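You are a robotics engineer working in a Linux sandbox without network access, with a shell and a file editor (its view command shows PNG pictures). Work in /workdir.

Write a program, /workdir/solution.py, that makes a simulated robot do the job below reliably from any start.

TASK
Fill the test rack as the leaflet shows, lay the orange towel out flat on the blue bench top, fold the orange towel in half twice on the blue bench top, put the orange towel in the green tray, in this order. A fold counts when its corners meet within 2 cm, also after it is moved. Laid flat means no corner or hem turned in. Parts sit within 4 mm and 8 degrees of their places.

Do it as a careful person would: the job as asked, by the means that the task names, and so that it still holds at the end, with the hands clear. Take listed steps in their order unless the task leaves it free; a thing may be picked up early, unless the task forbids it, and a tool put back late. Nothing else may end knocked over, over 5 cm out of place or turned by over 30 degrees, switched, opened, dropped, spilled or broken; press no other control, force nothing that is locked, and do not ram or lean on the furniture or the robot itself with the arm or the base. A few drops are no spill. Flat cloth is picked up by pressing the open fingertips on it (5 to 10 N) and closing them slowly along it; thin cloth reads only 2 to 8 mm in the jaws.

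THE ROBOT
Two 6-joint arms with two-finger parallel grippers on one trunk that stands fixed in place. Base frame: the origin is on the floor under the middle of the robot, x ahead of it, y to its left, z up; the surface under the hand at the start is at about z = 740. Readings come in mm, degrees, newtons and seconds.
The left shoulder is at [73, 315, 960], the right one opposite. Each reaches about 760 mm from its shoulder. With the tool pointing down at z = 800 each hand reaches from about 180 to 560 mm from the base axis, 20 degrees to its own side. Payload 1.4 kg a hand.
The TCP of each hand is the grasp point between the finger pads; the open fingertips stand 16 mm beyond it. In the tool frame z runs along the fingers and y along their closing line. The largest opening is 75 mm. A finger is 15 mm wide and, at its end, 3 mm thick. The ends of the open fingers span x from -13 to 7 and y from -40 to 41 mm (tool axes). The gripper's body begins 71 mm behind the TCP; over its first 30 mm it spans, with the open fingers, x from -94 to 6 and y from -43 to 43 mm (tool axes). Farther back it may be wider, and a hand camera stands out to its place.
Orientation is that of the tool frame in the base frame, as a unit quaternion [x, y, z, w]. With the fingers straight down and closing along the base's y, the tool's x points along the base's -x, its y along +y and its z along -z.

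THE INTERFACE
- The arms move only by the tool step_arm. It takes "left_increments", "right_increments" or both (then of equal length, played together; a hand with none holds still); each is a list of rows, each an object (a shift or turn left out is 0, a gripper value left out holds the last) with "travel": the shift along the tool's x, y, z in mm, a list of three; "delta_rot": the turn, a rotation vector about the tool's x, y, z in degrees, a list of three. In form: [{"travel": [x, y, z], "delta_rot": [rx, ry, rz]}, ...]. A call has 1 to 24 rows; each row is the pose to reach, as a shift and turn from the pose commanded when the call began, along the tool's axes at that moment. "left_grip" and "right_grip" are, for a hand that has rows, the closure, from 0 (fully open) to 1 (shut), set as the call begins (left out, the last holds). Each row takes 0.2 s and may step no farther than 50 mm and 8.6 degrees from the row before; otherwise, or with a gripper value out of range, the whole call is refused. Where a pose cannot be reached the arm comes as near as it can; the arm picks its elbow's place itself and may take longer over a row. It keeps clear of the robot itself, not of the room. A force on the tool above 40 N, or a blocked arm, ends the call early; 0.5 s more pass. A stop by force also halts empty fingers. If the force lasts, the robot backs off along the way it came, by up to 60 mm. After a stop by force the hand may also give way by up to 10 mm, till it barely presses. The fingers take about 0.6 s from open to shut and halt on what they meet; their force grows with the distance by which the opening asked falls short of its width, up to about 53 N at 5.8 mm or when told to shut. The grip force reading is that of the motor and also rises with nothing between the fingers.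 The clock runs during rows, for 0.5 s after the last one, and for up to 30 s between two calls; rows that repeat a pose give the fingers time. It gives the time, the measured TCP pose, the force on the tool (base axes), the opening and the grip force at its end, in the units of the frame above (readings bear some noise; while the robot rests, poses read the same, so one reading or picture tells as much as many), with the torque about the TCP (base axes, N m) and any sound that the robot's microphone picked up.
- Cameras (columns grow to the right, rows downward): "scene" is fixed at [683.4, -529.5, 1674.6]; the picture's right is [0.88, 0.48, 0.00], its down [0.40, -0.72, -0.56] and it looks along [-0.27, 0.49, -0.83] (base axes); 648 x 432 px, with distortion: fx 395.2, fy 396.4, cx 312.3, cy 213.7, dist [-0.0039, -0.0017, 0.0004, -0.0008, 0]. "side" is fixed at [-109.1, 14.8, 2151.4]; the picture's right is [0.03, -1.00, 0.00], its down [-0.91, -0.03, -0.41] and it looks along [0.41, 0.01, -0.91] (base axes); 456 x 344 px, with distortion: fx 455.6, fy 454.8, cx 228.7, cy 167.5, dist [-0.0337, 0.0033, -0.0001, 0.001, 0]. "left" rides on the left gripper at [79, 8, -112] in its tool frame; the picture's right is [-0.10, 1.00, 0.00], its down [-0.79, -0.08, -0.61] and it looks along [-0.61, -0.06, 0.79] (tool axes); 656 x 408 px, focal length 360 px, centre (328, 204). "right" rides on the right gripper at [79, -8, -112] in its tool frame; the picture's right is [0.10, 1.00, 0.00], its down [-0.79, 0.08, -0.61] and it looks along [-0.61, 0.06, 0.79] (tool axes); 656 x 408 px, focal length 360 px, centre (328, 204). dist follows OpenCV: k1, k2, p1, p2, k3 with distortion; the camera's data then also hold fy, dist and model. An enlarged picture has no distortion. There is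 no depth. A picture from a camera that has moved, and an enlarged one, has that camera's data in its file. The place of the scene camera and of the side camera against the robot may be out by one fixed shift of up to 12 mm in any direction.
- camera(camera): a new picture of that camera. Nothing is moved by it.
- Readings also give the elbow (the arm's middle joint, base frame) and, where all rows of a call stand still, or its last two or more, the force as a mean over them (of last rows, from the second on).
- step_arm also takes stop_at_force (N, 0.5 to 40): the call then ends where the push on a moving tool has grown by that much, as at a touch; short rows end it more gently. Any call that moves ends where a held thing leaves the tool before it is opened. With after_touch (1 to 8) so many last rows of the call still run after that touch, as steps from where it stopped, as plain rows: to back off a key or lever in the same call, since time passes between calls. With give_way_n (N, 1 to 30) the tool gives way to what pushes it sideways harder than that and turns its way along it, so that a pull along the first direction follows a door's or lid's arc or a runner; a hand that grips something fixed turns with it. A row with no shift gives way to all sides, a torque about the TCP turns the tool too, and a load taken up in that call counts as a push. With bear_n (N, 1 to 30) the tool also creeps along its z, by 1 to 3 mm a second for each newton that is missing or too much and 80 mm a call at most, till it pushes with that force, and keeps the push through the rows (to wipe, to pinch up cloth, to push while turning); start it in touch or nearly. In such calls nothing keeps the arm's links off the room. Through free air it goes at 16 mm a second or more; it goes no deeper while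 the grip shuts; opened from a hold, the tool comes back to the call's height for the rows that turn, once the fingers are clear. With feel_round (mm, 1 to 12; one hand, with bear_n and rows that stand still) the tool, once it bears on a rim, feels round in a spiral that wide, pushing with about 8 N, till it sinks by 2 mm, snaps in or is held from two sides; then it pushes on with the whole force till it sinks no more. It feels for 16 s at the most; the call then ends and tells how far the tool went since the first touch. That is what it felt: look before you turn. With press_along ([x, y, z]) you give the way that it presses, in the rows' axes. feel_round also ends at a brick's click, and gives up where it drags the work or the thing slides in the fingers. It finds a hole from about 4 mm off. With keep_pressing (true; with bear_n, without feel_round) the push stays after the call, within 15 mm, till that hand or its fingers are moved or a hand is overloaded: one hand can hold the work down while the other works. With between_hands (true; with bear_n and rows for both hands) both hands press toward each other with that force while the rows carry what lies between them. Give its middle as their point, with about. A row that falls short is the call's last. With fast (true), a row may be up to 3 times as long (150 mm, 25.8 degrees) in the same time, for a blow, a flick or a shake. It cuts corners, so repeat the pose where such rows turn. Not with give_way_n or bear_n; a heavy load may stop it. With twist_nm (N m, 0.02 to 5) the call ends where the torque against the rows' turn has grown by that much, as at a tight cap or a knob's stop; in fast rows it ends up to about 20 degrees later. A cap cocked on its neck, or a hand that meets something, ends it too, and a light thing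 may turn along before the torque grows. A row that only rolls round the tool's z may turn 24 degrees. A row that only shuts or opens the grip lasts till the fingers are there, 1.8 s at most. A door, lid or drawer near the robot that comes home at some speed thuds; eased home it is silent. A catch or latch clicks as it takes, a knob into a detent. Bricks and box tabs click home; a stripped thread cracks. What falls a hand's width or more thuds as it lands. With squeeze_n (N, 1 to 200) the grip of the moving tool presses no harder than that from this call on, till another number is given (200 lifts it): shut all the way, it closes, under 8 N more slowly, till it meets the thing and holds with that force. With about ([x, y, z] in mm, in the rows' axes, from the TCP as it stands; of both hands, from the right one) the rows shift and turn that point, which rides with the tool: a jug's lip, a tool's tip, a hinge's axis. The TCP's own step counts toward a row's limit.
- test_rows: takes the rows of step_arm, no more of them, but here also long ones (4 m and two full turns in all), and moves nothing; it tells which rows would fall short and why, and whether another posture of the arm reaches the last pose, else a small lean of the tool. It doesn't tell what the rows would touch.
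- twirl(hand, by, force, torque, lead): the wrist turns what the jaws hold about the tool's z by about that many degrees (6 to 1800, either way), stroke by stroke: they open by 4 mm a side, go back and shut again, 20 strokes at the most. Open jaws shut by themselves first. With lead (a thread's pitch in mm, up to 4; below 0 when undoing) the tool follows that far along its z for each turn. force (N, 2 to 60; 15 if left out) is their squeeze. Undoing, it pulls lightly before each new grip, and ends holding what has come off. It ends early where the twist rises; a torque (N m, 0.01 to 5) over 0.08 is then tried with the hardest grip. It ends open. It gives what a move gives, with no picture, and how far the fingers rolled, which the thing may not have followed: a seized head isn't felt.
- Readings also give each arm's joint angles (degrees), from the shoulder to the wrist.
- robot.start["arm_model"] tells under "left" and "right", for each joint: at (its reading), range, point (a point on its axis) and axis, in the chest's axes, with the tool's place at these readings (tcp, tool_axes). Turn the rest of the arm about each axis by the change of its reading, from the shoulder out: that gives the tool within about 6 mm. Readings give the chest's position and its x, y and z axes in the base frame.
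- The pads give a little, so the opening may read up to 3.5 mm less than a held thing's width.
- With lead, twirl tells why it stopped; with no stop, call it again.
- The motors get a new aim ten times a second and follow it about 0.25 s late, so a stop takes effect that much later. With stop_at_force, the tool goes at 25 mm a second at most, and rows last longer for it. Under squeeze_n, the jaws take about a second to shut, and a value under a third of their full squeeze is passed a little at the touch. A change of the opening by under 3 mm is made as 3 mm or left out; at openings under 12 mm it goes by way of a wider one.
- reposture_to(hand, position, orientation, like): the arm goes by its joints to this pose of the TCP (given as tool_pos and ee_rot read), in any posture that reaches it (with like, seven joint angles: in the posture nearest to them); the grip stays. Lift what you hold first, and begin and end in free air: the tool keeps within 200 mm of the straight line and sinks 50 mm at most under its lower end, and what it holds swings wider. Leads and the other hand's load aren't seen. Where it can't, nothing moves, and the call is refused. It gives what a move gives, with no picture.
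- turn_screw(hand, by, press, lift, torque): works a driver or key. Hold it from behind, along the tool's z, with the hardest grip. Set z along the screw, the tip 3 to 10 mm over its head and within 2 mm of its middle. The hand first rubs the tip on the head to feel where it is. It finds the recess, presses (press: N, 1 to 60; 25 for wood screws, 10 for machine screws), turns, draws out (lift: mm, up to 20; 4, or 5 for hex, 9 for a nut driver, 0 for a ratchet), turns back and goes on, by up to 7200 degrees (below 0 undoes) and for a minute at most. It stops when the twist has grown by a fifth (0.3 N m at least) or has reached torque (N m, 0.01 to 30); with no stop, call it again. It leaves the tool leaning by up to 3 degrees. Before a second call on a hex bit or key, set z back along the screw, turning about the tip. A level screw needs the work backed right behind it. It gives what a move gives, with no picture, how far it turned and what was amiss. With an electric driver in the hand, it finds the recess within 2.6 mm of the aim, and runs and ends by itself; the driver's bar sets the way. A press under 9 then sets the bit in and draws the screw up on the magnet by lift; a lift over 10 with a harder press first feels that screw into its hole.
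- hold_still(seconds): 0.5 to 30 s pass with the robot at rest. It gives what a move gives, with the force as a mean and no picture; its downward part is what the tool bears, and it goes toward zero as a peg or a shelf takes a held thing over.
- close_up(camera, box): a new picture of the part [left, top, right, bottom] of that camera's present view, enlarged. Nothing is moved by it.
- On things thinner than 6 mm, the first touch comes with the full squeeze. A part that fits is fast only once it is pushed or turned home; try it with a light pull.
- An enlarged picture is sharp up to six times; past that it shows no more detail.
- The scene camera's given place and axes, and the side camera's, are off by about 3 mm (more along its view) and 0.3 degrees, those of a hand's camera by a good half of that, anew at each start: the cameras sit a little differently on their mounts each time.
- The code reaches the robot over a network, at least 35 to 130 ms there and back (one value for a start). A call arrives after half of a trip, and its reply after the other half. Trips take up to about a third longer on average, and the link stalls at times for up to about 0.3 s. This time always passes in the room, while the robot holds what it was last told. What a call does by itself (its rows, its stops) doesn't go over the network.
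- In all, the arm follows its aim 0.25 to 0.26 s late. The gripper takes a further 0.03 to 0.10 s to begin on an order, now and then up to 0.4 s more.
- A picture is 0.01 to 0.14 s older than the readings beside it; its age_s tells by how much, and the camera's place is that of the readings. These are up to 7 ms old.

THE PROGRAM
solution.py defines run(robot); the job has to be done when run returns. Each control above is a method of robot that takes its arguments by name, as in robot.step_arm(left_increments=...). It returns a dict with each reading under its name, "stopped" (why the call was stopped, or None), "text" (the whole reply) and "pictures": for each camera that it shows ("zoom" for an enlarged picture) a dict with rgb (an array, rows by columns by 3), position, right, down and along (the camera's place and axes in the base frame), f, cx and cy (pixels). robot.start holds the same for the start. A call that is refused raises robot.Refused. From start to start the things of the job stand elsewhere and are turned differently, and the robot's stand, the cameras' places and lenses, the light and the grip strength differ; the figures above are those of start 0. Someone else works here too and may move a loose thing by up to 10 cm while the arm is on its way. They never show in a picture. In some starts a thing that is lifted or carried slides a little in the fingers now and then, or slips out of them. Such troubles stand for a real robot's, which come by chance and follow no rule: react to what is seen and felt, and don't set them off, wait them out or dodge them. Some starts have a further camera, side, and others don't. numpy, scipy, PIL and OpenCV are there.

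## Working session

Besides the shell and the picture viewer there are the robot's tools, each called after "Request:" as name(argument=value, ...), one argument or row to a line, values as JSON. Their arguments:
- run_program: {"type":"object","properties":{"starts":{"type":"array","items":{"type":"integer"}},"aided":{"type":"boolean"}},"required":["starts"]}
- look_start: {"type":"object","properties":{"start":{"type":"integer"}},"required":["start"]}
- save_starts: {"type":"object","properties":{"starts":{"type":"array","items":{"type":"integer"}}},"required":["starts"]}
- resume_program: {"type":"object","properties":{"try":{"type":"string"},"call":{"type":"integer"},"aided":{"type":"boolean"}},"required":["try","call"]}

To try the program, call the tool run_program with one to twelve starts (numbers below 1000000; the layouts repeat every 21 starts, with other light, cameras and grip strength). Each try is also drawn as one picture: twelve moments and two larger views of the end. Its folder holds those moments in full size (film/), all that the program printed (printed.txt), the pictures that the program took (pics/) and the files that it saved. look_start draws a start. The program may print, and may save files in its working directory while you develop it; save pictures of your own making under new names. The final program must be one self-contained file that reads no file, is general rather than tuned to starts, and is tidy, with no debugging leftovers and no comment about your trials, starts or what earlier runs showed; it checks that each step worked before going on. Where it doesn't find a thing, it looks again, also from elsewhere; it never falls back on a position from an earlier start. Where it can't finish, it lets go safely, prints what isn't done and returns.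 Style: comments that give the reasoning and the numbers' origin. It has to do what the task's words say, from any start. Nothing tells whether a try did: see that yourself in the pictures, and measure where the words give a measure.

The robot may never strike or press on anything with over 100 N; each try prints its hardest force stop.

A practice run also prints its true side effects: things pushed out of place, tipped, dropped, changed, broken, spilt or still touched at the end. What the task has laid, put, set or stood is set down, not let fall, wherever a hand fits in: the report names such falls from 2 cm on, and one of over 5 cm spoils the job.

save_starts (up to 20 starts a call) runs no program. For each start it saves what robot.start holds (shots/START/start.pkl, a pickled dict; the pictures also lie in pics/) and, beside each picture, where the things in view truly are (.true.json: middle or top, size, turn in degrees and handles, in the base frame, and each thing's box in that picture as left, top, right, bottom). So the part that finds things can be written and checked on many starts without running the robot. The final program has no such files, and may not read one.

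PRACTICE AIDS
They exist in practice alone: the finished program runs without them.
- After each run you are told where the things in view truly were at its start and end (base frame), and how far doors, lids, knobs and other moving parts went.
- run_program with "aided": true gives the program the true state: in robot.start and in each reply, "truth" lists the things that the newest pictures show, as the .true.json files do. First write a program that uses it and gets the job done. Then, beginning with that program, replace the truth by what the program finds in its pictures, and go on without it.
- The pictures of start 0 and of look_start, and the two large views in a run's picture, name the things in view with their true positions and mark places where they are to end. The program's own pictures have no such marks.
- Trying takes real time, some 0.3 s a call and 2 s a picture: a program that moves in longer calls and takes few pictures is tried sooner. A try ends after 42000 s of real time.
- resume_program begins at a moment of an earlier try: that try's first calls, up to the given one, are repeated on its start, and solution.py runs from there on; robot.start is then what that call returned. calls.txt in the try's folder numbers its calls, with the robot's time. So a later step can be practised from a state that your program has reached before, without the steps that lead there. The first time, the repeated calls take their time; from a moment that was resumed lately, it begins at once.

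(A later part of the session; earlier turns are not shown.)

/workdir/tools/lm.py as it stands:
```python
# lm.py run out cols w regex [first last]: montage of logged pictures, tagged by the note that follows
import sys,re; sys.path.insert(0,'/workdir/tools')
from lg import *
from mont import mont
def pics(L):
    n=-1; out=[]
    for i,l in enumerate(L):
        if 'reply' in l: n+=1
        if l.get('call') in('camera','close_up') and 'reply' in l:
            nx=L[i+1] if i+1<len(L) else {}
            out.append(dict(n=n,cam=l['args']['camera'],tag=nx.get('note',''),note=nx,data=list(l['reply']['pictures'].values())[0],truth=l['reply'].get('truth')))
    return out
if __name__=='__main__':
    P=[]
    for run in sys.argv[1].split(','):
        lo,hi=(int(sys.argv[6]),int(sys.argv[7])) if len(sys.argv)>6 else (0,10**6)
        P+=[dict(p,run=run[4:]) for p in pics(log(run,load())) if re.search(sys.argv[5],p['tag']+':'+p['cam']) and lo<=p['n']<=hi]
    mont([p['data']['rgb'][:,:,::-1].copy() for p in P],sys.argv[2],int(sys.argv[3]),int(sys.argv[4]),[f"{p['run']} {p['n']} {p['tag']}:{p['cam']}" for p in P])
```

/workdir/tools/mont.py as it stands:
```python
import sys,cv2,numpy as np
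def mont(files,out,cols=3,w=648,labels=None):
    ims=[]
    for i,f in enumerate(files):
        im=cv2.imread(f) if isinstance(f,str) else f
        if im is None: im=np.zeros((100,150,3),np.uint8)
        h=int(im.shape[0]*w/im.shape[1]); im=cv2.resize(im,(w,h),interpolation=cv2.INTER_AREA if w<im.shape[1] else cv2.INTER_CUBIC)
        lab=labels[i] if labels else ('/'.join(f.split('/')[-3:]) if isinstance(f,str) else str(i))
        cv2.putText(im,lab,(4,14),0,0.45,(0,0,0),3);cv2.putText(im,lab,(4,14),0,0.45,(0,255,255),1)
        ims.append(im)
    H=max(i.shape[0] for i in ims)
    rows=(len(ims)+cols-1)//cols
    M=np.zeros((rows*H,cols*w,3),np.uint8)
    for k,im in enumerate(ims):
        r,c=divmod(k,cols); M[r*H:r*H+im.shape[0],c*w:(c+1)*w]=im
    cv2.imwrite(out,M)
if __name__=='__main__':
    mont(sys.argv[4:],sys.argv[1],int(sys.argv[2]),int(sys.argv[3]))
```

View /workdir/v/p.png

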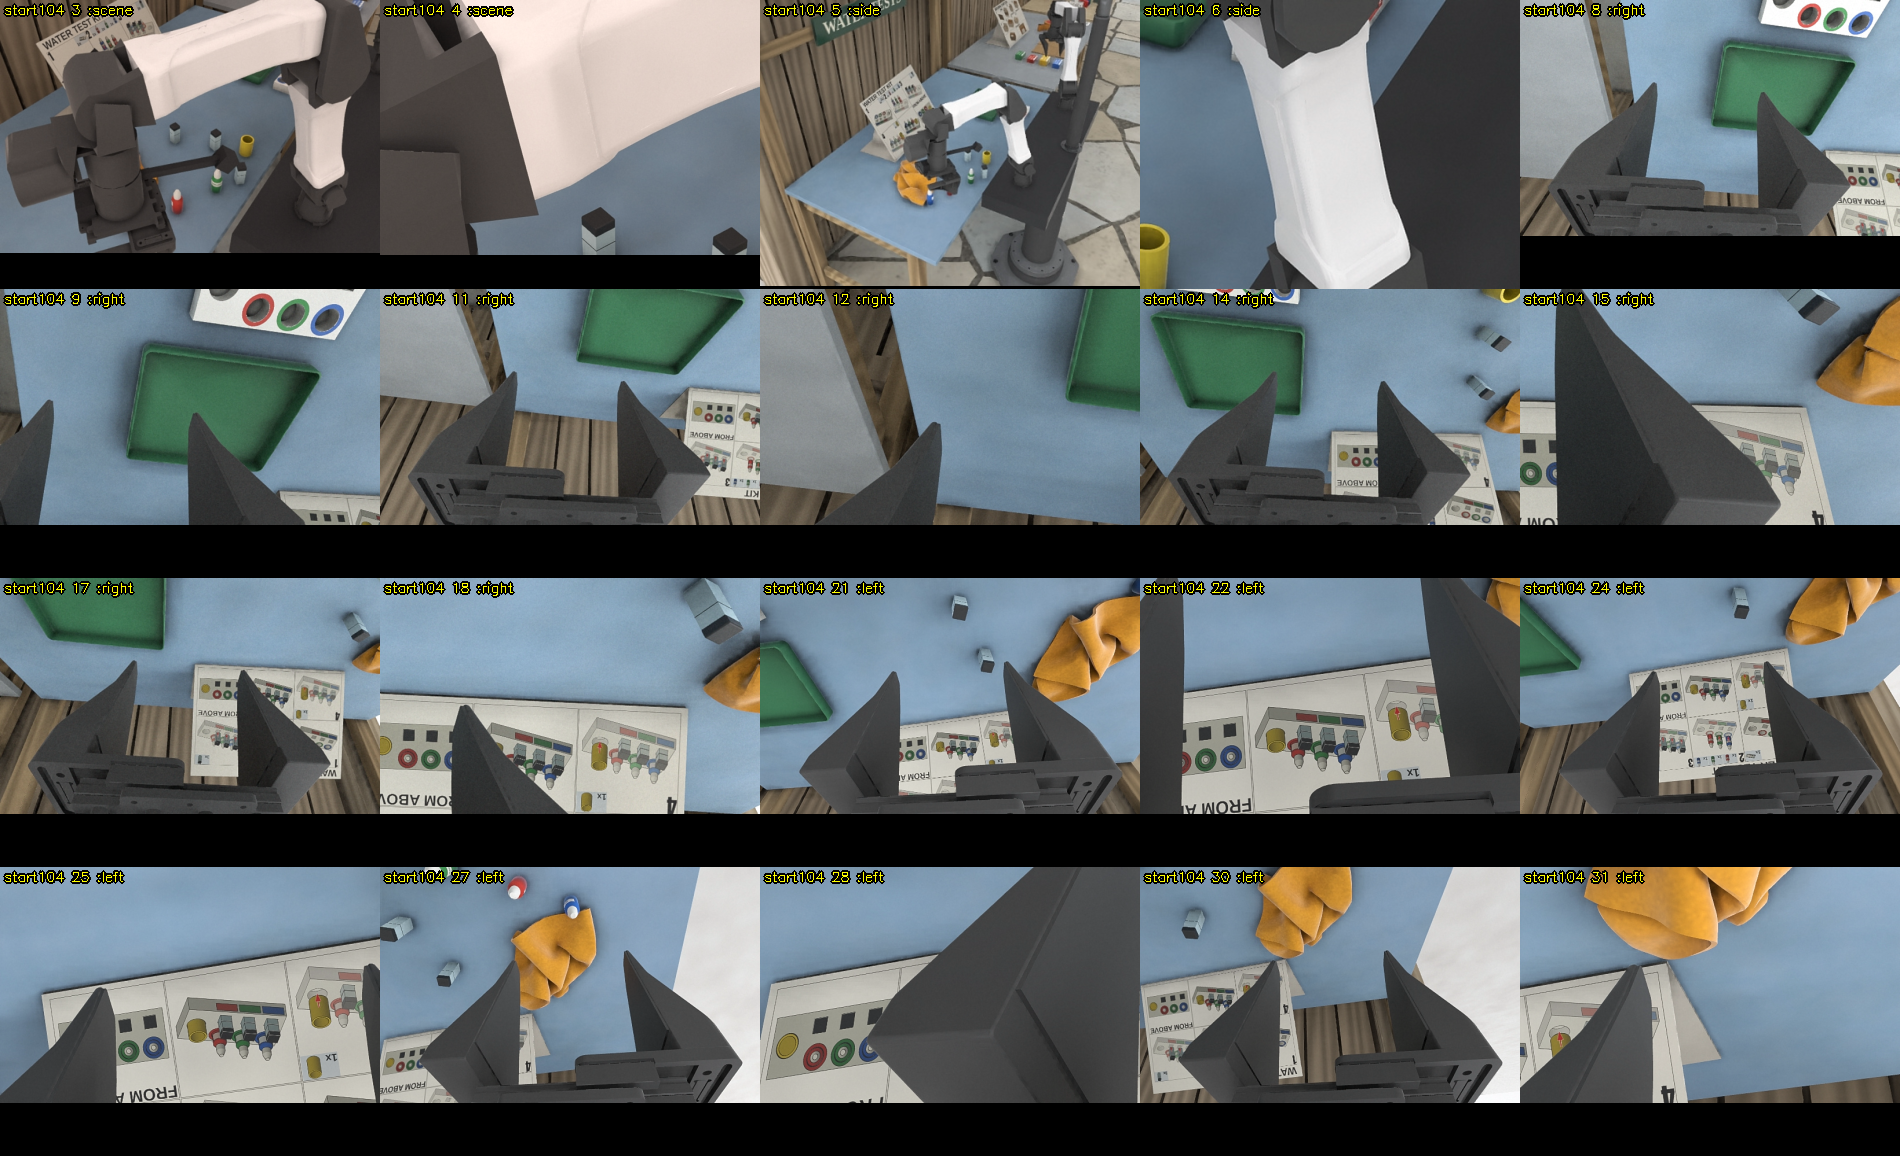

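```bash
cd /workdir; cat src/10_vision.py; sed -n 140,350p src/50_bench.py
```

```text
# ---------------------------------------------------------------- pictures

BENCH_TINTS = {}    # the bench's colour in each camera, from its first picture


class Picture:
    """A picture without distortion and the pose of its camera (axes: right,
    down, along)."""

    def __init__(self, camera, data):
        self.camera = camera
        self.focal = np.array([data["f"], data.get("fy", data["f"])], float)
        self.centre = np.array([data["cx"], data["cy"]], float)
        self.rgb = np.ascontiguousarray(data["rgb"], np.uint8)
        if np.any(data.get("dist", 0)):
            matrix = np.diag([*self.focal, 1.0])
            matrix[:2, 2] = self.centre
            self.rgb = cv2.undistort(self.rgb, matrix, np.asarray(data["dist"], float))
        self.size = np.array(self.rgb.shape[1::-1])
        axes = np.array([data["right"], data["down"], data["along"]], float).T
        self.read_pose = np.array(data["position"], float), turn(turn_of(axes))
        self.pose = self.read_pose
        self.hidden = np.zeros(self.rgb.shape[:2], np.uint8)    # by the hand's own parts

    def project(self, points, pose=None):
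        position, axes = pose or self.pose
        local = (np.asarray(points, float) - position) @ axes
        return local[..., :2] / np.maximum(local[..., 2:], 1.0) * self.focal + self.centre

    def rays(self, pixels):
        return flat((np.asarray(pixels, float) - self.centre) / self.focal, 1.0) @ self.pose[1].T

    def on_plane(self, pixels, z=BENCH_Z):
        """Where the pixels' rays meet a level plane (far off if they rise)."""
        rays = self.rays(pixels)
        return self.pose[0] + rays * (z - self.pose[0][2]) / np.minimum(rays[..., 2:], -0.02)

    def shows(self, pixels, margin=2):
        return np.all((pixels >= margin) & (pixels <= self.size - 1 - margin), axis=-1)

    def sees(self, points):
        """Which of a two-dimensional array of points are in plain view."""
        pixels = self.project(points)
        return self.shows(pixels) & (sample(self.hidden, pixels) == 0)

    def pixel_size(self, point):
        return norm(point - self.pose[0]) / self.focal[0]

    def copy(self):
        twin = copy.copy(self)
        twin.hidden = self.hidden.copy()
        return twin

    def hide(self, points, margin, pose=None):
        """Mark the view as blocked by a convex thing; the margin is in degrees."""
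        hull = cv2.convexHull(np.int32(np.clip(self.project(points, pose), -9999, 9999)))
        cv2.fillConvexPoly(self.hidden, hull, 255)
        cv2.polylines(self.hidden, [hull], True, 255, int(2 * self.focal[0] * np.radians(margin)) + 1)

    def smooth(self):
        return cv2.GaussianBlur(self.rgb.astype(np.float32), (0, 0), 0.8)

    def colours(self):
        """Masks of the colours in the scene.  They go by the logarithms of red
        and of blue over green, and of green itself, each against the bench's;
        that takes out the camera's cast and exposure.  The limits lie half way
        between the values measured on the things."""
        logs = np.log(self.smooth + 4)
        tints = np.dstack([logs[..., 0] - logs[..., 1], logs[..., 2] - logs[..., 1], logs[..., 1]])
        plain = tints[::3, ::3][self.hidden[::3, ::3] == 0]
        if self.camera not in BENCH_TINTS:
            within_reach = flat(grid((250, 650), (-500, 600), 10))
            seen = sample(tints, self.project(within_reach))[self.sees(within_reach)]
            blueness = seen[:, 1] - seen[:, 0]
            BENCH_TINTS[self.camera] = np.median(seen[blueness >= np.percentile(blueness, 60)], 0)
        alike = norm(plain[:, :2] - BENCH_TINTS[self.camera][:2]) < 0.07
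        bench = np.median(plain[alike], 0) if alike.mean() > 0.05 else BENCH_TINTS[self.camera]
        red, blue, light = np.moveaxis(tints - bench, -1, 0)
        grey = np.hypot(red - 0.19, blue + 0.12) < 0.17
        masks = {"bench": (np.hypot(red, blue) < 0.1) & (light > -0.6),
                 "blue": blue - red > 0.45,
                 "green": (red < -0.25) & (blue < -0.2),
                 "red": (red > 0.7) & (blue > -0.6),
                 "yellow": (blue < -0.7) & (red > 0) & (red < 0.39),
                 "orange": (blue < -0.25) & (red >= 0.37) & (red + blue < 0.3),     # pale where seen at a flat angle
                 "dark": grey & (light < -0.5),
                 "white": grey & (red - blue > 0.2) & (light > -0.1)}
        return {name: (mask & (self.hidden == 0)).astype(np.float32) for name, mask in masks.items()}


def sample(image, pixels):
    """Values of an image at a two-dimensional array of pixels."""
    pixels = np.clip(pixels, -9, 9999).astype(np.float32)
    return cv2.remap(image, pixels[..., 0], pixels[..., 1], cv2.INTER_LINEAR,
                     borderMode=cv2.BORDER_REPLICATE)


def grid(x_range, y_range, step):
    """The x and y of a map's cells; rows go along x, columns along y."""
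    return np.stack(np.meshgrid(np.arange(*x_range, step), np.arange(*y_range, step),
                                indexing="ij"), -1)


def peak_offsets(offsets, strength, score):
    """For each row the offset with the best score, refined by a parabola
    through the strength there, and that strength."""
    rows, best = np.arange(len(score)), score[:, 1:-1].argmax(1) + 1
    before, here, after = (strength[rows, best + k] for k in (-1, 0, 1))
    part = np.clip(0.5 * (before - after) / np.minimum(before - 2 * here + after, -1e-3), -1, 1)
    return offsets[best] + part * (offsets[1] - offsets[0]), here


def robust_fit(errors, start, spread, noise):
    """Parameters that bring errors(parameters) to zero.  Errors far above the
    median lose their weight; `spread` says how far from zero each parameter is
    expected to lie, against errors of the size `noise`."""
    x = np.array(start, float)
    prior = np.diag((noise / np.asarray(spread, float)) ** 2)
    for _ in range(6):
        e = errors(x)
        slopes = np.stack([(errors(x + 0.01 * d) - e) / 0.01 for d in np.eye(len(x))], 1)
        weight = 1 / (1 + (e / max(3 * np.median(abs(e)), noise)) ** 2) ** 2
        x = x - np.linalg.solve(slopes.T @ (slopes * weight[:, None]) + prior,
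                                slopes.T @ (weight * e) + prior @ x)
    return x


# -------------------------------------------------------------- the rack
# Measured in enlarged pictures.  The rack's frame lies in the middle of its
# top; x points from the square holes to the rings, y towards the blue ring.

RACK_HALF = np.array([43.0, 93.0])
RACK_TOP = BENCH_Z + 28
HOLE_DEPTH = 22.0
RINGS = {"blue": (22, 69), "green": (22, 25), "red": (22, -19)}
SQUARES = [(-22, 69), (-22, 25), (-22, -19)]
CUP_HOLE = (0, -68)
RING_RADIUS, SQUARE_HALF, CUP_HOLE_RADIUS = 18.4, 10.85, 17.7


def rack_outline():
    """Points on the borders of the rack's white top, and the normals that
    lead off the white."""
    points, normals = [], []
    for centre, radius in [(c, RING_RADIUS) for c in RINGS.values()] + [(CUP_HOLE, CUP_HOLE_RADIUS)]:
        for angle in np.arange(0, 360, 11.25):
            out = rot_z(angle)[:2, 0]
            points.append(centre + radius * out)
            normals.append(-out)
    for angle in (0, 90, 180, 270):
        out, along = rot_z(angle)[:2, :2].T
        for centre in SQUARES:
            for u in np.linspace(-8, 8, 6):
                points.append(centre + SQUARE_HALF * out + u * along)
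                normals.append(-out)
        half = abs(along) @ RACK_HALF
        for u in np.arange(4 - half, half - 3, 5):
            points.append(out * RACK_HALF + u * along)
            normals.append(out)
    return flat(points, 0), flat(normals, 0)


RACK_POINTS, RACK_NORMALS = rack_outline()


def match_rack(picture, x_range, y_range, yaws, step):
    """Score and pose of the best match of the rack's white top within the
    ranges, with the picture laid onto the plane of that top."""
    size = 2 * int(105 / step) + 1
    reach = step * (size // 2)
    cells = grid((x_range[0] - reach, x_range[1] + reach + step),
                 (y_range[0] - reach, y_range[1] + reach + step), step)
    pixels = picture.project(flat(cells, RACK_TOP))
    white = picture.rgb.min(2).astype(np.float32)
    blur = 0.4 * step / picture.pixel_size(flat(cells.mean((0, 1)), RACK_TOP))
    plan = sample(cv2.GaussianBlur(white, (0, 0), max(blur, 0.3)), pixels)
    seen = picture.shows(pixels)
    plan[~seen] = np.median(white)
    plan += np.random.default_rng(0).normal(0, 4, plan.shape)   # blank areas must not match
    around = grid((-reach, reach + step / 2), (-reach, reach + step / 2), step)
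    best = (-1, None)
    for yaw in yaws:
        local = around @ rot_z(yaw)[:2, :2]
        top = np.all(abs(local) < RACK_HALF, -1)
        for centre in [*RINGS.values(), CUP_HOLE]:
            top &= norm(local - centre) > RING_RADIUS
        for centre in SQUARES:
            top &= abs(local - centre).max(-1) > SQUARE_HALF
        window = np.all(abs(local) < RACK_HALF + 10, -1)
        pattern = np.where(window, top - top[window].mean(), 0).astype(np.float32)
        window = window.astype(np.float32)
        total, squares, product = (cv2.matchTemplate(a, b, cv2.TM_CCORR) for a, b in (
            (plan, window), (plan * plan, window), (plan, pattern)))
        spread = np.sqrt(np.maximum(squares - total ** 2 / window.sum(), 1.0))
        _, score, _, (column, row) = cv2.minMaxLoc(product / spread / np.linalg.norm(pattern))
        if score > best[0]:
            best = score, (flat(cells[row, column] + reach, RACK_TOP), rot_z(yaw))
    return best


def fit_rack(picture, rack, reaches, spread=(30, 30, 30, 8, 8, 8)):
    """The rack's pose as this picture shows it, from a pose that is right to
    within reaches[0] mm, and which outline points agree with it."""
    scale = 1 / picture.pixel_size(rack[0])
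    white = picture.smooth.min(2)
    for reach in reaches:
        reach = max(reach * scale, 2.5)
        pixels, along, out = (picture.project(placed(rack, RACK_POINTS + 0.5 * d))
                              for d in (0, np.cross(RACK_NORMALS, UP), RACK_NORMALS))
        normals = unit((along - pixels)[:, ::-1] * [-1, 1])
        normals *= np.sign(((out - pixels) * normals).sum(1))[:, None]
        offsets = np.arange(-reach - 1, reach + 1.01, 0.5)
        profile = sample(white, pixels[:, None] + offsets[:, None] * normals[:, None])
        fall, offsets = profile[:, :-2] - profile[:, 2:], offsets[1:-1]
        found, strength = peak_offsets(offsets, fall, fall * np.exp(-0.35 * (offsets / reach) ** 2))
        edges = pixels + found[:, None] * normals
        inside = sample(white, (edges - 2.5 * normals)[None])[0]
        good = (strength > 3) & picture.shows(edges, 4) & picture.sees(placed(rack, [RACK_POINTS]))[0]
        if good.sum() < 30:
            return rack, np.zeros(len(good), bool)
        good &= inside > 0.55 * np.percentile(inside[good], 80)     # the hand's shadow dims the white

        def errors(change, rack=rack, edges=edges, normals=normals):
            seen = picture.project(placed(nudged(rack, change), RACK_POINTS))
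            return ((seen - edges) * normals).sum(1) / scale

        change = robust_fit(lambda x: errors(x)[good], np.zeros(6), spread, 0.25)
        good &= abs(errors(change)) < max(0.6, 0.8 / scale)
        rack = nudged(rack, change)
    return rack, good


def find_fingertips(picture, expected):
    """Pixels of the two open fingertips near the expected ones, or None if the
    ground behind them is too dark.  They point up in the picture."""
    tips = []
    for column, row in np.int32(expected):
        patch = picture.rgb[row - 16:row + 24, column - 20:column + 20].max(2).astype(np.float32)
        patch = cv2.resize(cv2.GaussianBlur(patch, (0, 0), 0.7), None, fx=4, fy=4)
        finger, ground = np.percentile(patch[-40:], 15), np.percentile(patch[:32], 5)
        if ground < 1.6 * finger:
            return None
        labels, _ = ndimage.label(patch < 0.4 * np.median(patch[:32]) + 0.6 * finger)
        own = np.bincount(labels[-1], minlength=2)[1:].argmax() + 1
        rows, columns = np.nonzero(labels == own)
        if len(rows) < 500 or rows.min() < 16:
            return None
        end = rows < rows.min() + 14
        if np.ptp(columns[end]) > 48:
            return None
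        tips.append([column - 20 + (columns[end].mean() - 1.5) / 4, row - 16 + (rows[end].mean() - 1.5) / 4])
    # Both lie equally far from where they are expected, unless one is something else.
    return np.array(tips) if np.all(np.ptp(tips - expected, axis=0) < [10, 3]) else None


            if done():
                return
            wanted[seen[best]] *= 0.15      # a thing at the picture's border may have been missed

    def find(self, kind):
        """The items of a kind, nearest the rack first; they are searched for if none is known."""
        def known():
            return [item for item in self.items if item.kind is kind]

        for hand in ("left", "right", "left"):
            if not known():
                self.park(OTHER[hand])
                self.survey(hand, known)
        if not known():
            raise Trouble(f"no {kind.name} is to be seen")
        return sorted(known(), key=lambda item: norm(item.place - self.rack[0]))

    def see_rack(self, picture, rack=None):
        """The rack's pose as a hand's picture shows it, or None if it is not
        about where it is expected."""
        rack, view, held = rack or self.rack, picture.copy(), self.rig.arms[picture.camera].held
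        frames = [(rack, item) for item in self.racked.values()]
        for frame, item in frames + ([] if held is None else [(self.rig.arms[picture.camera].pose, held)]):
            for part in item.kind.parts:
                view.hide(placed(compose(frame, item.pose), part), 0.5)
        rack, good = fit_rack(view, rack, (6, 3, 1.2), (6, 6, 2, 0.4, 0.4, 1))
        seen = view.sees(placed(rack, [RACK_POINTS])).sum()
        say("  rack", good.sum(), seen, rack[0] - self.rack[0])  # DEV
        return rack if good.sum() > max(25, 0.45 * seen) else None

    def shows_home(self, picture, rack, hole):
        """Whether the picture shows the top of a racked item where it belongs,
        by its outline and its colour; over an empty hole each is half right at most."""
        kind, pose = self.racked[hole].kind, compose(rack, self.racked[hole].pose)
        pose, quality = fit_item(picture, kind.top, pose, [1.5, 1.5, 0.5, 0, 0, 0], (3, 2, 1))
        colour, (marks, _) = next(iter(kind.marks.items()))
        marks = placed((pose[0], rot_z(heading(picture.pose[0] - pose[0]))), [m for m in marks if m[2] > 30])
        marked = sample(picture.colours[colour], picture.project([marks])).mean()
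        say("racked", kind.name, round(quality, 2), round(marked, 2))  # DEV
        return quality + 0.5 * marked > 0.88

    def review_rack(self):
        """Look at the rack from above, since it may have been moved, and strike
        off the items that two pictures do not show home in it."""
        self.park("left")
        around = placed(self.rack, np.concatenate([RACK_CORNERS * size for size in ([1, 1, 1], [3.5, 1, 1], [1, 2.1, 1])]))
        shown = self.views("right", around, 600, 45).sum(1).astype(float)
        doubted, looks = list(self.racked), 0
        for _ in range(5):
            best = self.go_to_view("right", shown)
            if best is None:
                break
            shown[norm(viewpoints("right")[0] - viewpoints("right")[0][best]) < 80] = 0
            picture = self.rig.look("right")
            note("review")  # DEV
            guess = self.rack
            for reach, turn_reach, step in ((130, 40, 4), (15, 6, 2)):
                _, guess = match_rack(picture, *(guess[0][:2, None] + [-reach, reach]),
                                      heading(guess[1][:, 0]) + np.linspace(-turn_reach, turn_reach, 11), step)
            rack = self.see_rack(picture, guess)
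            if rack is not None:
                self.rack = flat(rack[0], RACK_TOP), rot_z(heading(rack[1][:, 0]))
                self.note_furniture(picture)
                self.note_items(picture)
                doubted, looks = [hole for hole in doubted if not self.shows_home(picture, rack, hole)], looks + 1
                if not doubted or looks == 2:
                    self.racked = {hole: item for hole, item in self.racked.items() if hole not in doubted}
                    return
        raise Trouble("the rack is not to be seen")

    # -- moving

    def distance(self, points, skip=None):
        """How near the points come to the things on the bench."""
        near = [self.leaflet_distance(points)]
        if self.tray is not None:
            near.append(box_distance(points, self.tray))
        if self.rack is not None:
            in_rack = placed(inverse(self.rack), points)
            near += [box_distance(in_rack, RACK_BOX) + 15] + [item.distance(in_rack) for item in self.racked.values()]
        near += [item.distance(points) for item in self.items
                 if item is not skip and norm(item.place[:2] - points[0, :2]) < 250]
        return np.min(near)

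    def room(self, hand, pose, opening=MAX_OPENING, skip=None):
        """The hand's distance from all that it must not touch.  The robot
        keeps it off its own body by the readings, so these count too."""
        points = hand_points(opening)
        as_read = placed(forward(hand, self.rig.arms[hand].reading_for(pose)), points)
        points = placed(pose, points)
        return min(self.distance(points, skip), points[:, 2].min() - BENCH_Z + 10,
                   body_distance(hand, np.concatenate([points, as_read])).min() - 8,
                   arms_apart({hand: pose, OTHER[hand]: self.rig.arms[OTHER[hand]].goal}) - 10)

    def travel(self, hand, goal, opening=None):
        """Go up, across and down to the goal, as low as keeps the hand and its
        item well clear of things; what slips out then has not far to fall."""
        arm = self.rig.arms[hand]
        start, width = arm.goal, round(max(arm.width, opening or 0))
        heap = BENCH_Z + 80 * ndimage.binary_dilation(self.towel & self.top, iterations=3) if self.blue.any() else None

        load = [] if arm.held is None else [placed(arm.held.pose, arm.held.kind.parts[0])]

        def room(pose):
            points = placed(pose, np.concatenate(load + [hand_points(width)]))
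            above = np.inf if heap is None else (points[:, 2] - heap[cell_of(points)]).min() + 8
            return min(self.room(hand, pose, width), self.distance(points), above)

        best = -np.inf, None
        for floor in np.arange(min(start[0][2], goal[0][2]), 1031, 15):
            ends = [(at_height(point, max(point[2], floor)), axes) for point, axes in (start, goal)]
            across = [ends[0]] + swing(hand, *ends)
            dense = [blend(a, b, part) for a, b in zip(across, across[1:]) for part in (0.33, 0.67, 1)]
            least = min(map(room, dense)) if all(arm.reaches(pose, -4) for pose in across) else -1
            if least > best[0] + 1:
                best = least, across
            if least > 20:
                break
        path = [start]
        for pose in best[1] + [goal]:
            if norm(pose[0] - path[-1][0]) + norm(turn_of(pose[1] @ path[-1][1].T)) > 0.01:
                path += line(path[-1], pose, 48)
        grip = {} if opening is None else {f"{hand}_grip": 1 - opening / MAX_OPENING}
        self.rig.play({hand: eased(path)[1:] if len(path) > 1 else path}, not arm.astray, **grip)
        if arm.astray:
            self.rig.jump(hand, goal)

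    def park(self, hand):
        if norm(self.rig.arms[hand].goal[0] - PARKED[hand][0]) > 40:
            self.travel(hand, PARKED[hand])

    # -- getting ready

    def find_rack(self):
        """Look for the rack with the fixed cameras, then with the hands."""
        def pictures():
            yield from map(self.rig.look, self.rig.fixed)
            for hand, y in (("right", -450), ("right", -150), ("left", 150), ("left", 450)):
                self.park(OTHER[hand])
                for lean in (0, 20):
                    self.travel(hand, (np.array([330.0, y, 1020]), tool_axes(0, lean)))
                    yield self.rig.look(hand)

        for picture in pictures():
            _, rack = match_rack(picture, (180, 700), (-650, 650), range(0, 360, 12), 5)
            closer = self.rig.look(picture.camera, placed(rack, RACK_CORNERS * 2))
            for turned in (0, 180):     # from afar its two ends look much alike
                guess = rack[0], rot_z(turned) @ rack[1]
                score, guess = match_rack(closer, *(rack[0][:2, None] + [-30, 30]),
                                          heading(guess[1][:, 0]) + np.arange(-9, 10, 3), 2.5)
                if score > 0.6:
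                    return guess
        raise Trouble("the rack is nowhere to be seen")

    def get_ready(self):
        """Find the rack, calibrate on it and map the bench."""
        rig = self.rig
        for hand in SIDE:
            rig.jump(hand, PARKED[hand])
        self.rack = self.find_rack()
        sightings, fingertips, pictures = [], [], []

        def keep(picture):
            pictures.append(picture)
            if picture.camera in SIDE:
                tips = find_fingertips(picture, picture.project(FINGERTIPS, rig.arms[picture.camera].mount))
                fingertips.extend([] if tips is None else [(picture, tips)])

        def sight(camera):
            whole = rig.look(camera)
            keep(whole)
            small = whole.pixel_size(self.rack[0]) > 1.2
            sighting = sight_rack(rig.look(camera, placed(self.rack, RACK_CORNERS * [3, 1.8, 0])) if small else whole,
                                  self.rack)
            note("rack", ok=sighting is not None)  # DEV
            if sighting is not None:
                sightings.append(sighting)
                self.rack = calibrate(rig, self.rack, sightings, fingertips)
            return sighting is not None

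        for hand in SIDE:
            keep(Picture(hand, rig.robot.start["pictures"][hand]))
        for camera in rig.fixed:
            sight(camera)
        for hand in ("right", "left"):
            self.park(OTHER[hand])
            shown = self.views(hand, placed(self.rack, RACK_CORNERS * 1.1), 680, 27).all(1)
            postures = np.array([joints_for(hand, pose) for pose in zip(*viewpoints(hand))])
            # Postures far apart tell the joints' offsets from each other.
            novelty, count = 1000 - norm(viewpoints(hand)[0] - self.rack[0]), 0
            for _ in range(8):
                best = self.go_to_view(hand, shown * novelty)
                count += best is not None and sight(hand)
                if best is None or count == 4:
                    break
                novelty = np.minimum(novelty, norm((postures - postures[best]) * [1, 1, 1, 1, 1, 0.6]))
            if count < 2:
                raise Trouble(f"the {hand} hand's camera does not make out the rack")
            if not any(picture.camera == hand for picture, _ in fingertips):
                # They stand out against the bare bench beside the rack.
                self.travel(hand, (flat(self.rack[0] + [0, 160, 0], BENCH_Z + 150), tool_axes(-30 * SIDE[hand])))
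                keep(rig.look(hand))
                self.rack = calibrate(rig, self.rack, sightings, fingertips)
        for picture in pictures[len(SIDE):] + pictures[:len(SIDE)]:
            self.note_furniture(rig.place_picture(picture))
```

```bash
cd /workdir; for s in 87 89 90 100 84; do echo "== $s"; awk '/OPEN/{n++} n==1' runs/016_start$s/say.txt | grep -E 'snap|pinch|tighten|tips|lay' | cut -c1-230; done; python3 tools/lm.py 016_start87,016_start89,016_start90 v/p.png 6 315 'snap|outline:(left|right)' 78 101
```

```text
== 87
[82 174s] pinch left corner 3 35 inset 34 open 56 in -57 yaw -57 lean 0 w 4.0 True
[85 180s] snap hang [[359, -110, 981], [426, -122, 838], [325, -57, 945], [343, -77, 1146]] 0.12 w [3.8, 75.0] wall 681
[88 190s] snap laid [[384, 148, 749], [457, 51, 745], [306, 163, 743], [323, 256, 871]] 0.26 w [3.8, 75.0] wall 761
[98 209s] pinch right corner 1 64 inset 34 open 56 in 74 yaw 74 lean 8 w 9.0 True
[118 237s] snap flat [[380, 140, 750], [462, 48, 744], [304, 142, 743], [316, 314, 746]] 0.31 w [74.8, 75.0] wall 1030
== 89
[89 175s] pinch left corner 3 36 inset 34 open 56 in -64 yaw -64 lean 0 w 6.9 True
[92 182s] snap hang [[460, -142, 1039], [348, -221, 879], [420, -134, 960], [370, -158, 1196]] 0.13 w [6.2, 75.0] wall 692
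[95 191s] snap laid [[427, 200, 746], [392, -44, 744], [379, 136, 743], [367, 182, 892]] 0.26 w [6.0, 75.0] wall 786
[116 228s] snap flat [[428, 199, 743], [392, -44, 744], [379, 136, 743], [355, 194, 755]] 0.31 w [74.5, 75.0] wall 932
== 90
[87 185s] pinch left corner 3 33 inset 34 open 56 in -53 yaw -53 lean 0 w 7.0 True
[90 191s] snap hang [[460, -187, 990], [482, -211, 855], [399, -107, 957], [423, -128, 1144]] 0.15 w [4.3, 75.0] wall 670
[93 202s] snap laid [[401, 159, 745], [506, -13, 744], [384, 150, 743], [392, 228, 901]] 0.29 w [4.3, 75.0] wall 752
[115 245s] snap flat [[402, 160, 743], [506, -13, 744], [384, 150, 743], [388, 239, 762]] 0.31 w [74.8, 75.0] wall 903
== 100
[87 188s] pinch left corner 3 34 inset 34 open 56 in -55 yaw -55 lean 0 w 3.9 True
[90 195s] snap hang [[387, -113, 994], [361, -176, 852], [402, -70, 950], [362, -67, 1160]] 0.15 w [3.9, 74.9] wall 639
[93 205s] snap laid [[371, 170, 750], [389, -11, 744], [392, 198, 743], [330, 262, 897]] 0.35 w [3.9, 74.9] wall 714
[115 246s] snap flat [[372, 171, 751], [389, -11, 744], [392, 198, 742], [348, 279, 764]] 0.37 w [74.9, 74.9] wall 854
== 84
[83 172s] pinch left corner 3 35 inset 34 open 56 in -57 yaw -57 lean 8 w 4.9 True
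[86 179s] snap hang [[393, -105, 997], [423, -233, 853], [302, -139, 956], [354, -173, 1171]] 0.14 w [4.2, 75.0] wall 682
[89 189s] snap laid [[382, 189, 744], [453, -44, 745], [335, 120, 743], [318, 181, 895]] 0.25 w [4.2, 75.0] wall 768
[98 207s] pinch right corner 1 1 inset 34 open 56 in 144 yaw 144 lean 0 w 3.2 True
[99 212s]   tighten 216 215
[100 213s]   tighten 240 236
[101 215s]   tighten 264 259
[102 216s]   tighten 288 279
[103 218s]   tighten 312 296
[104 218s] snap hang [[279, 146, 775], [218, -95, 918], [190, -42, 911], [222, 267, 979]] 0.16 w [4.2, 2.2] wall 985
[106 223s] snap laid [[317, 151, 743], [446, -109, 743], [418, -56, 750], [503, 266, 755]] 0.47 w [4.2, 2.0] wall 1039
[112 230s] tips [([510, 252], 43, 1.0), ([320, 154], 206, 1.0), ([442, -106], 325, 0.82), ([544, -114], 325, 0.72), ([418, -56], 284, 1.0)]
[117 242s] pinch right corner 2 6 inset 34 open 56 in 31 yaw 31 lean 8 w 9.0 True
[118 246s]   tighten 280 266
[118 246s] lay 266
[119 246s] snap hang [[595, 21, 831], [593, -138, 962], [553, -131, 1001], [545, 198, 969]] 0.21 w [4.2, 8.8] wall 1519
[122 253s] snap laid [[420, 3, 746], [282, -93, 743], [278, -131, 794], [260, 206, 764]] 0.3 w [4.2, 8.5] wall 1628
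[133 273s] snap flat [[420, 3, 746], [283, -93, 743], [275, -136, 775], [290, 215, 763]] 0.33 w [75.0, 74.6] wall 1702
```

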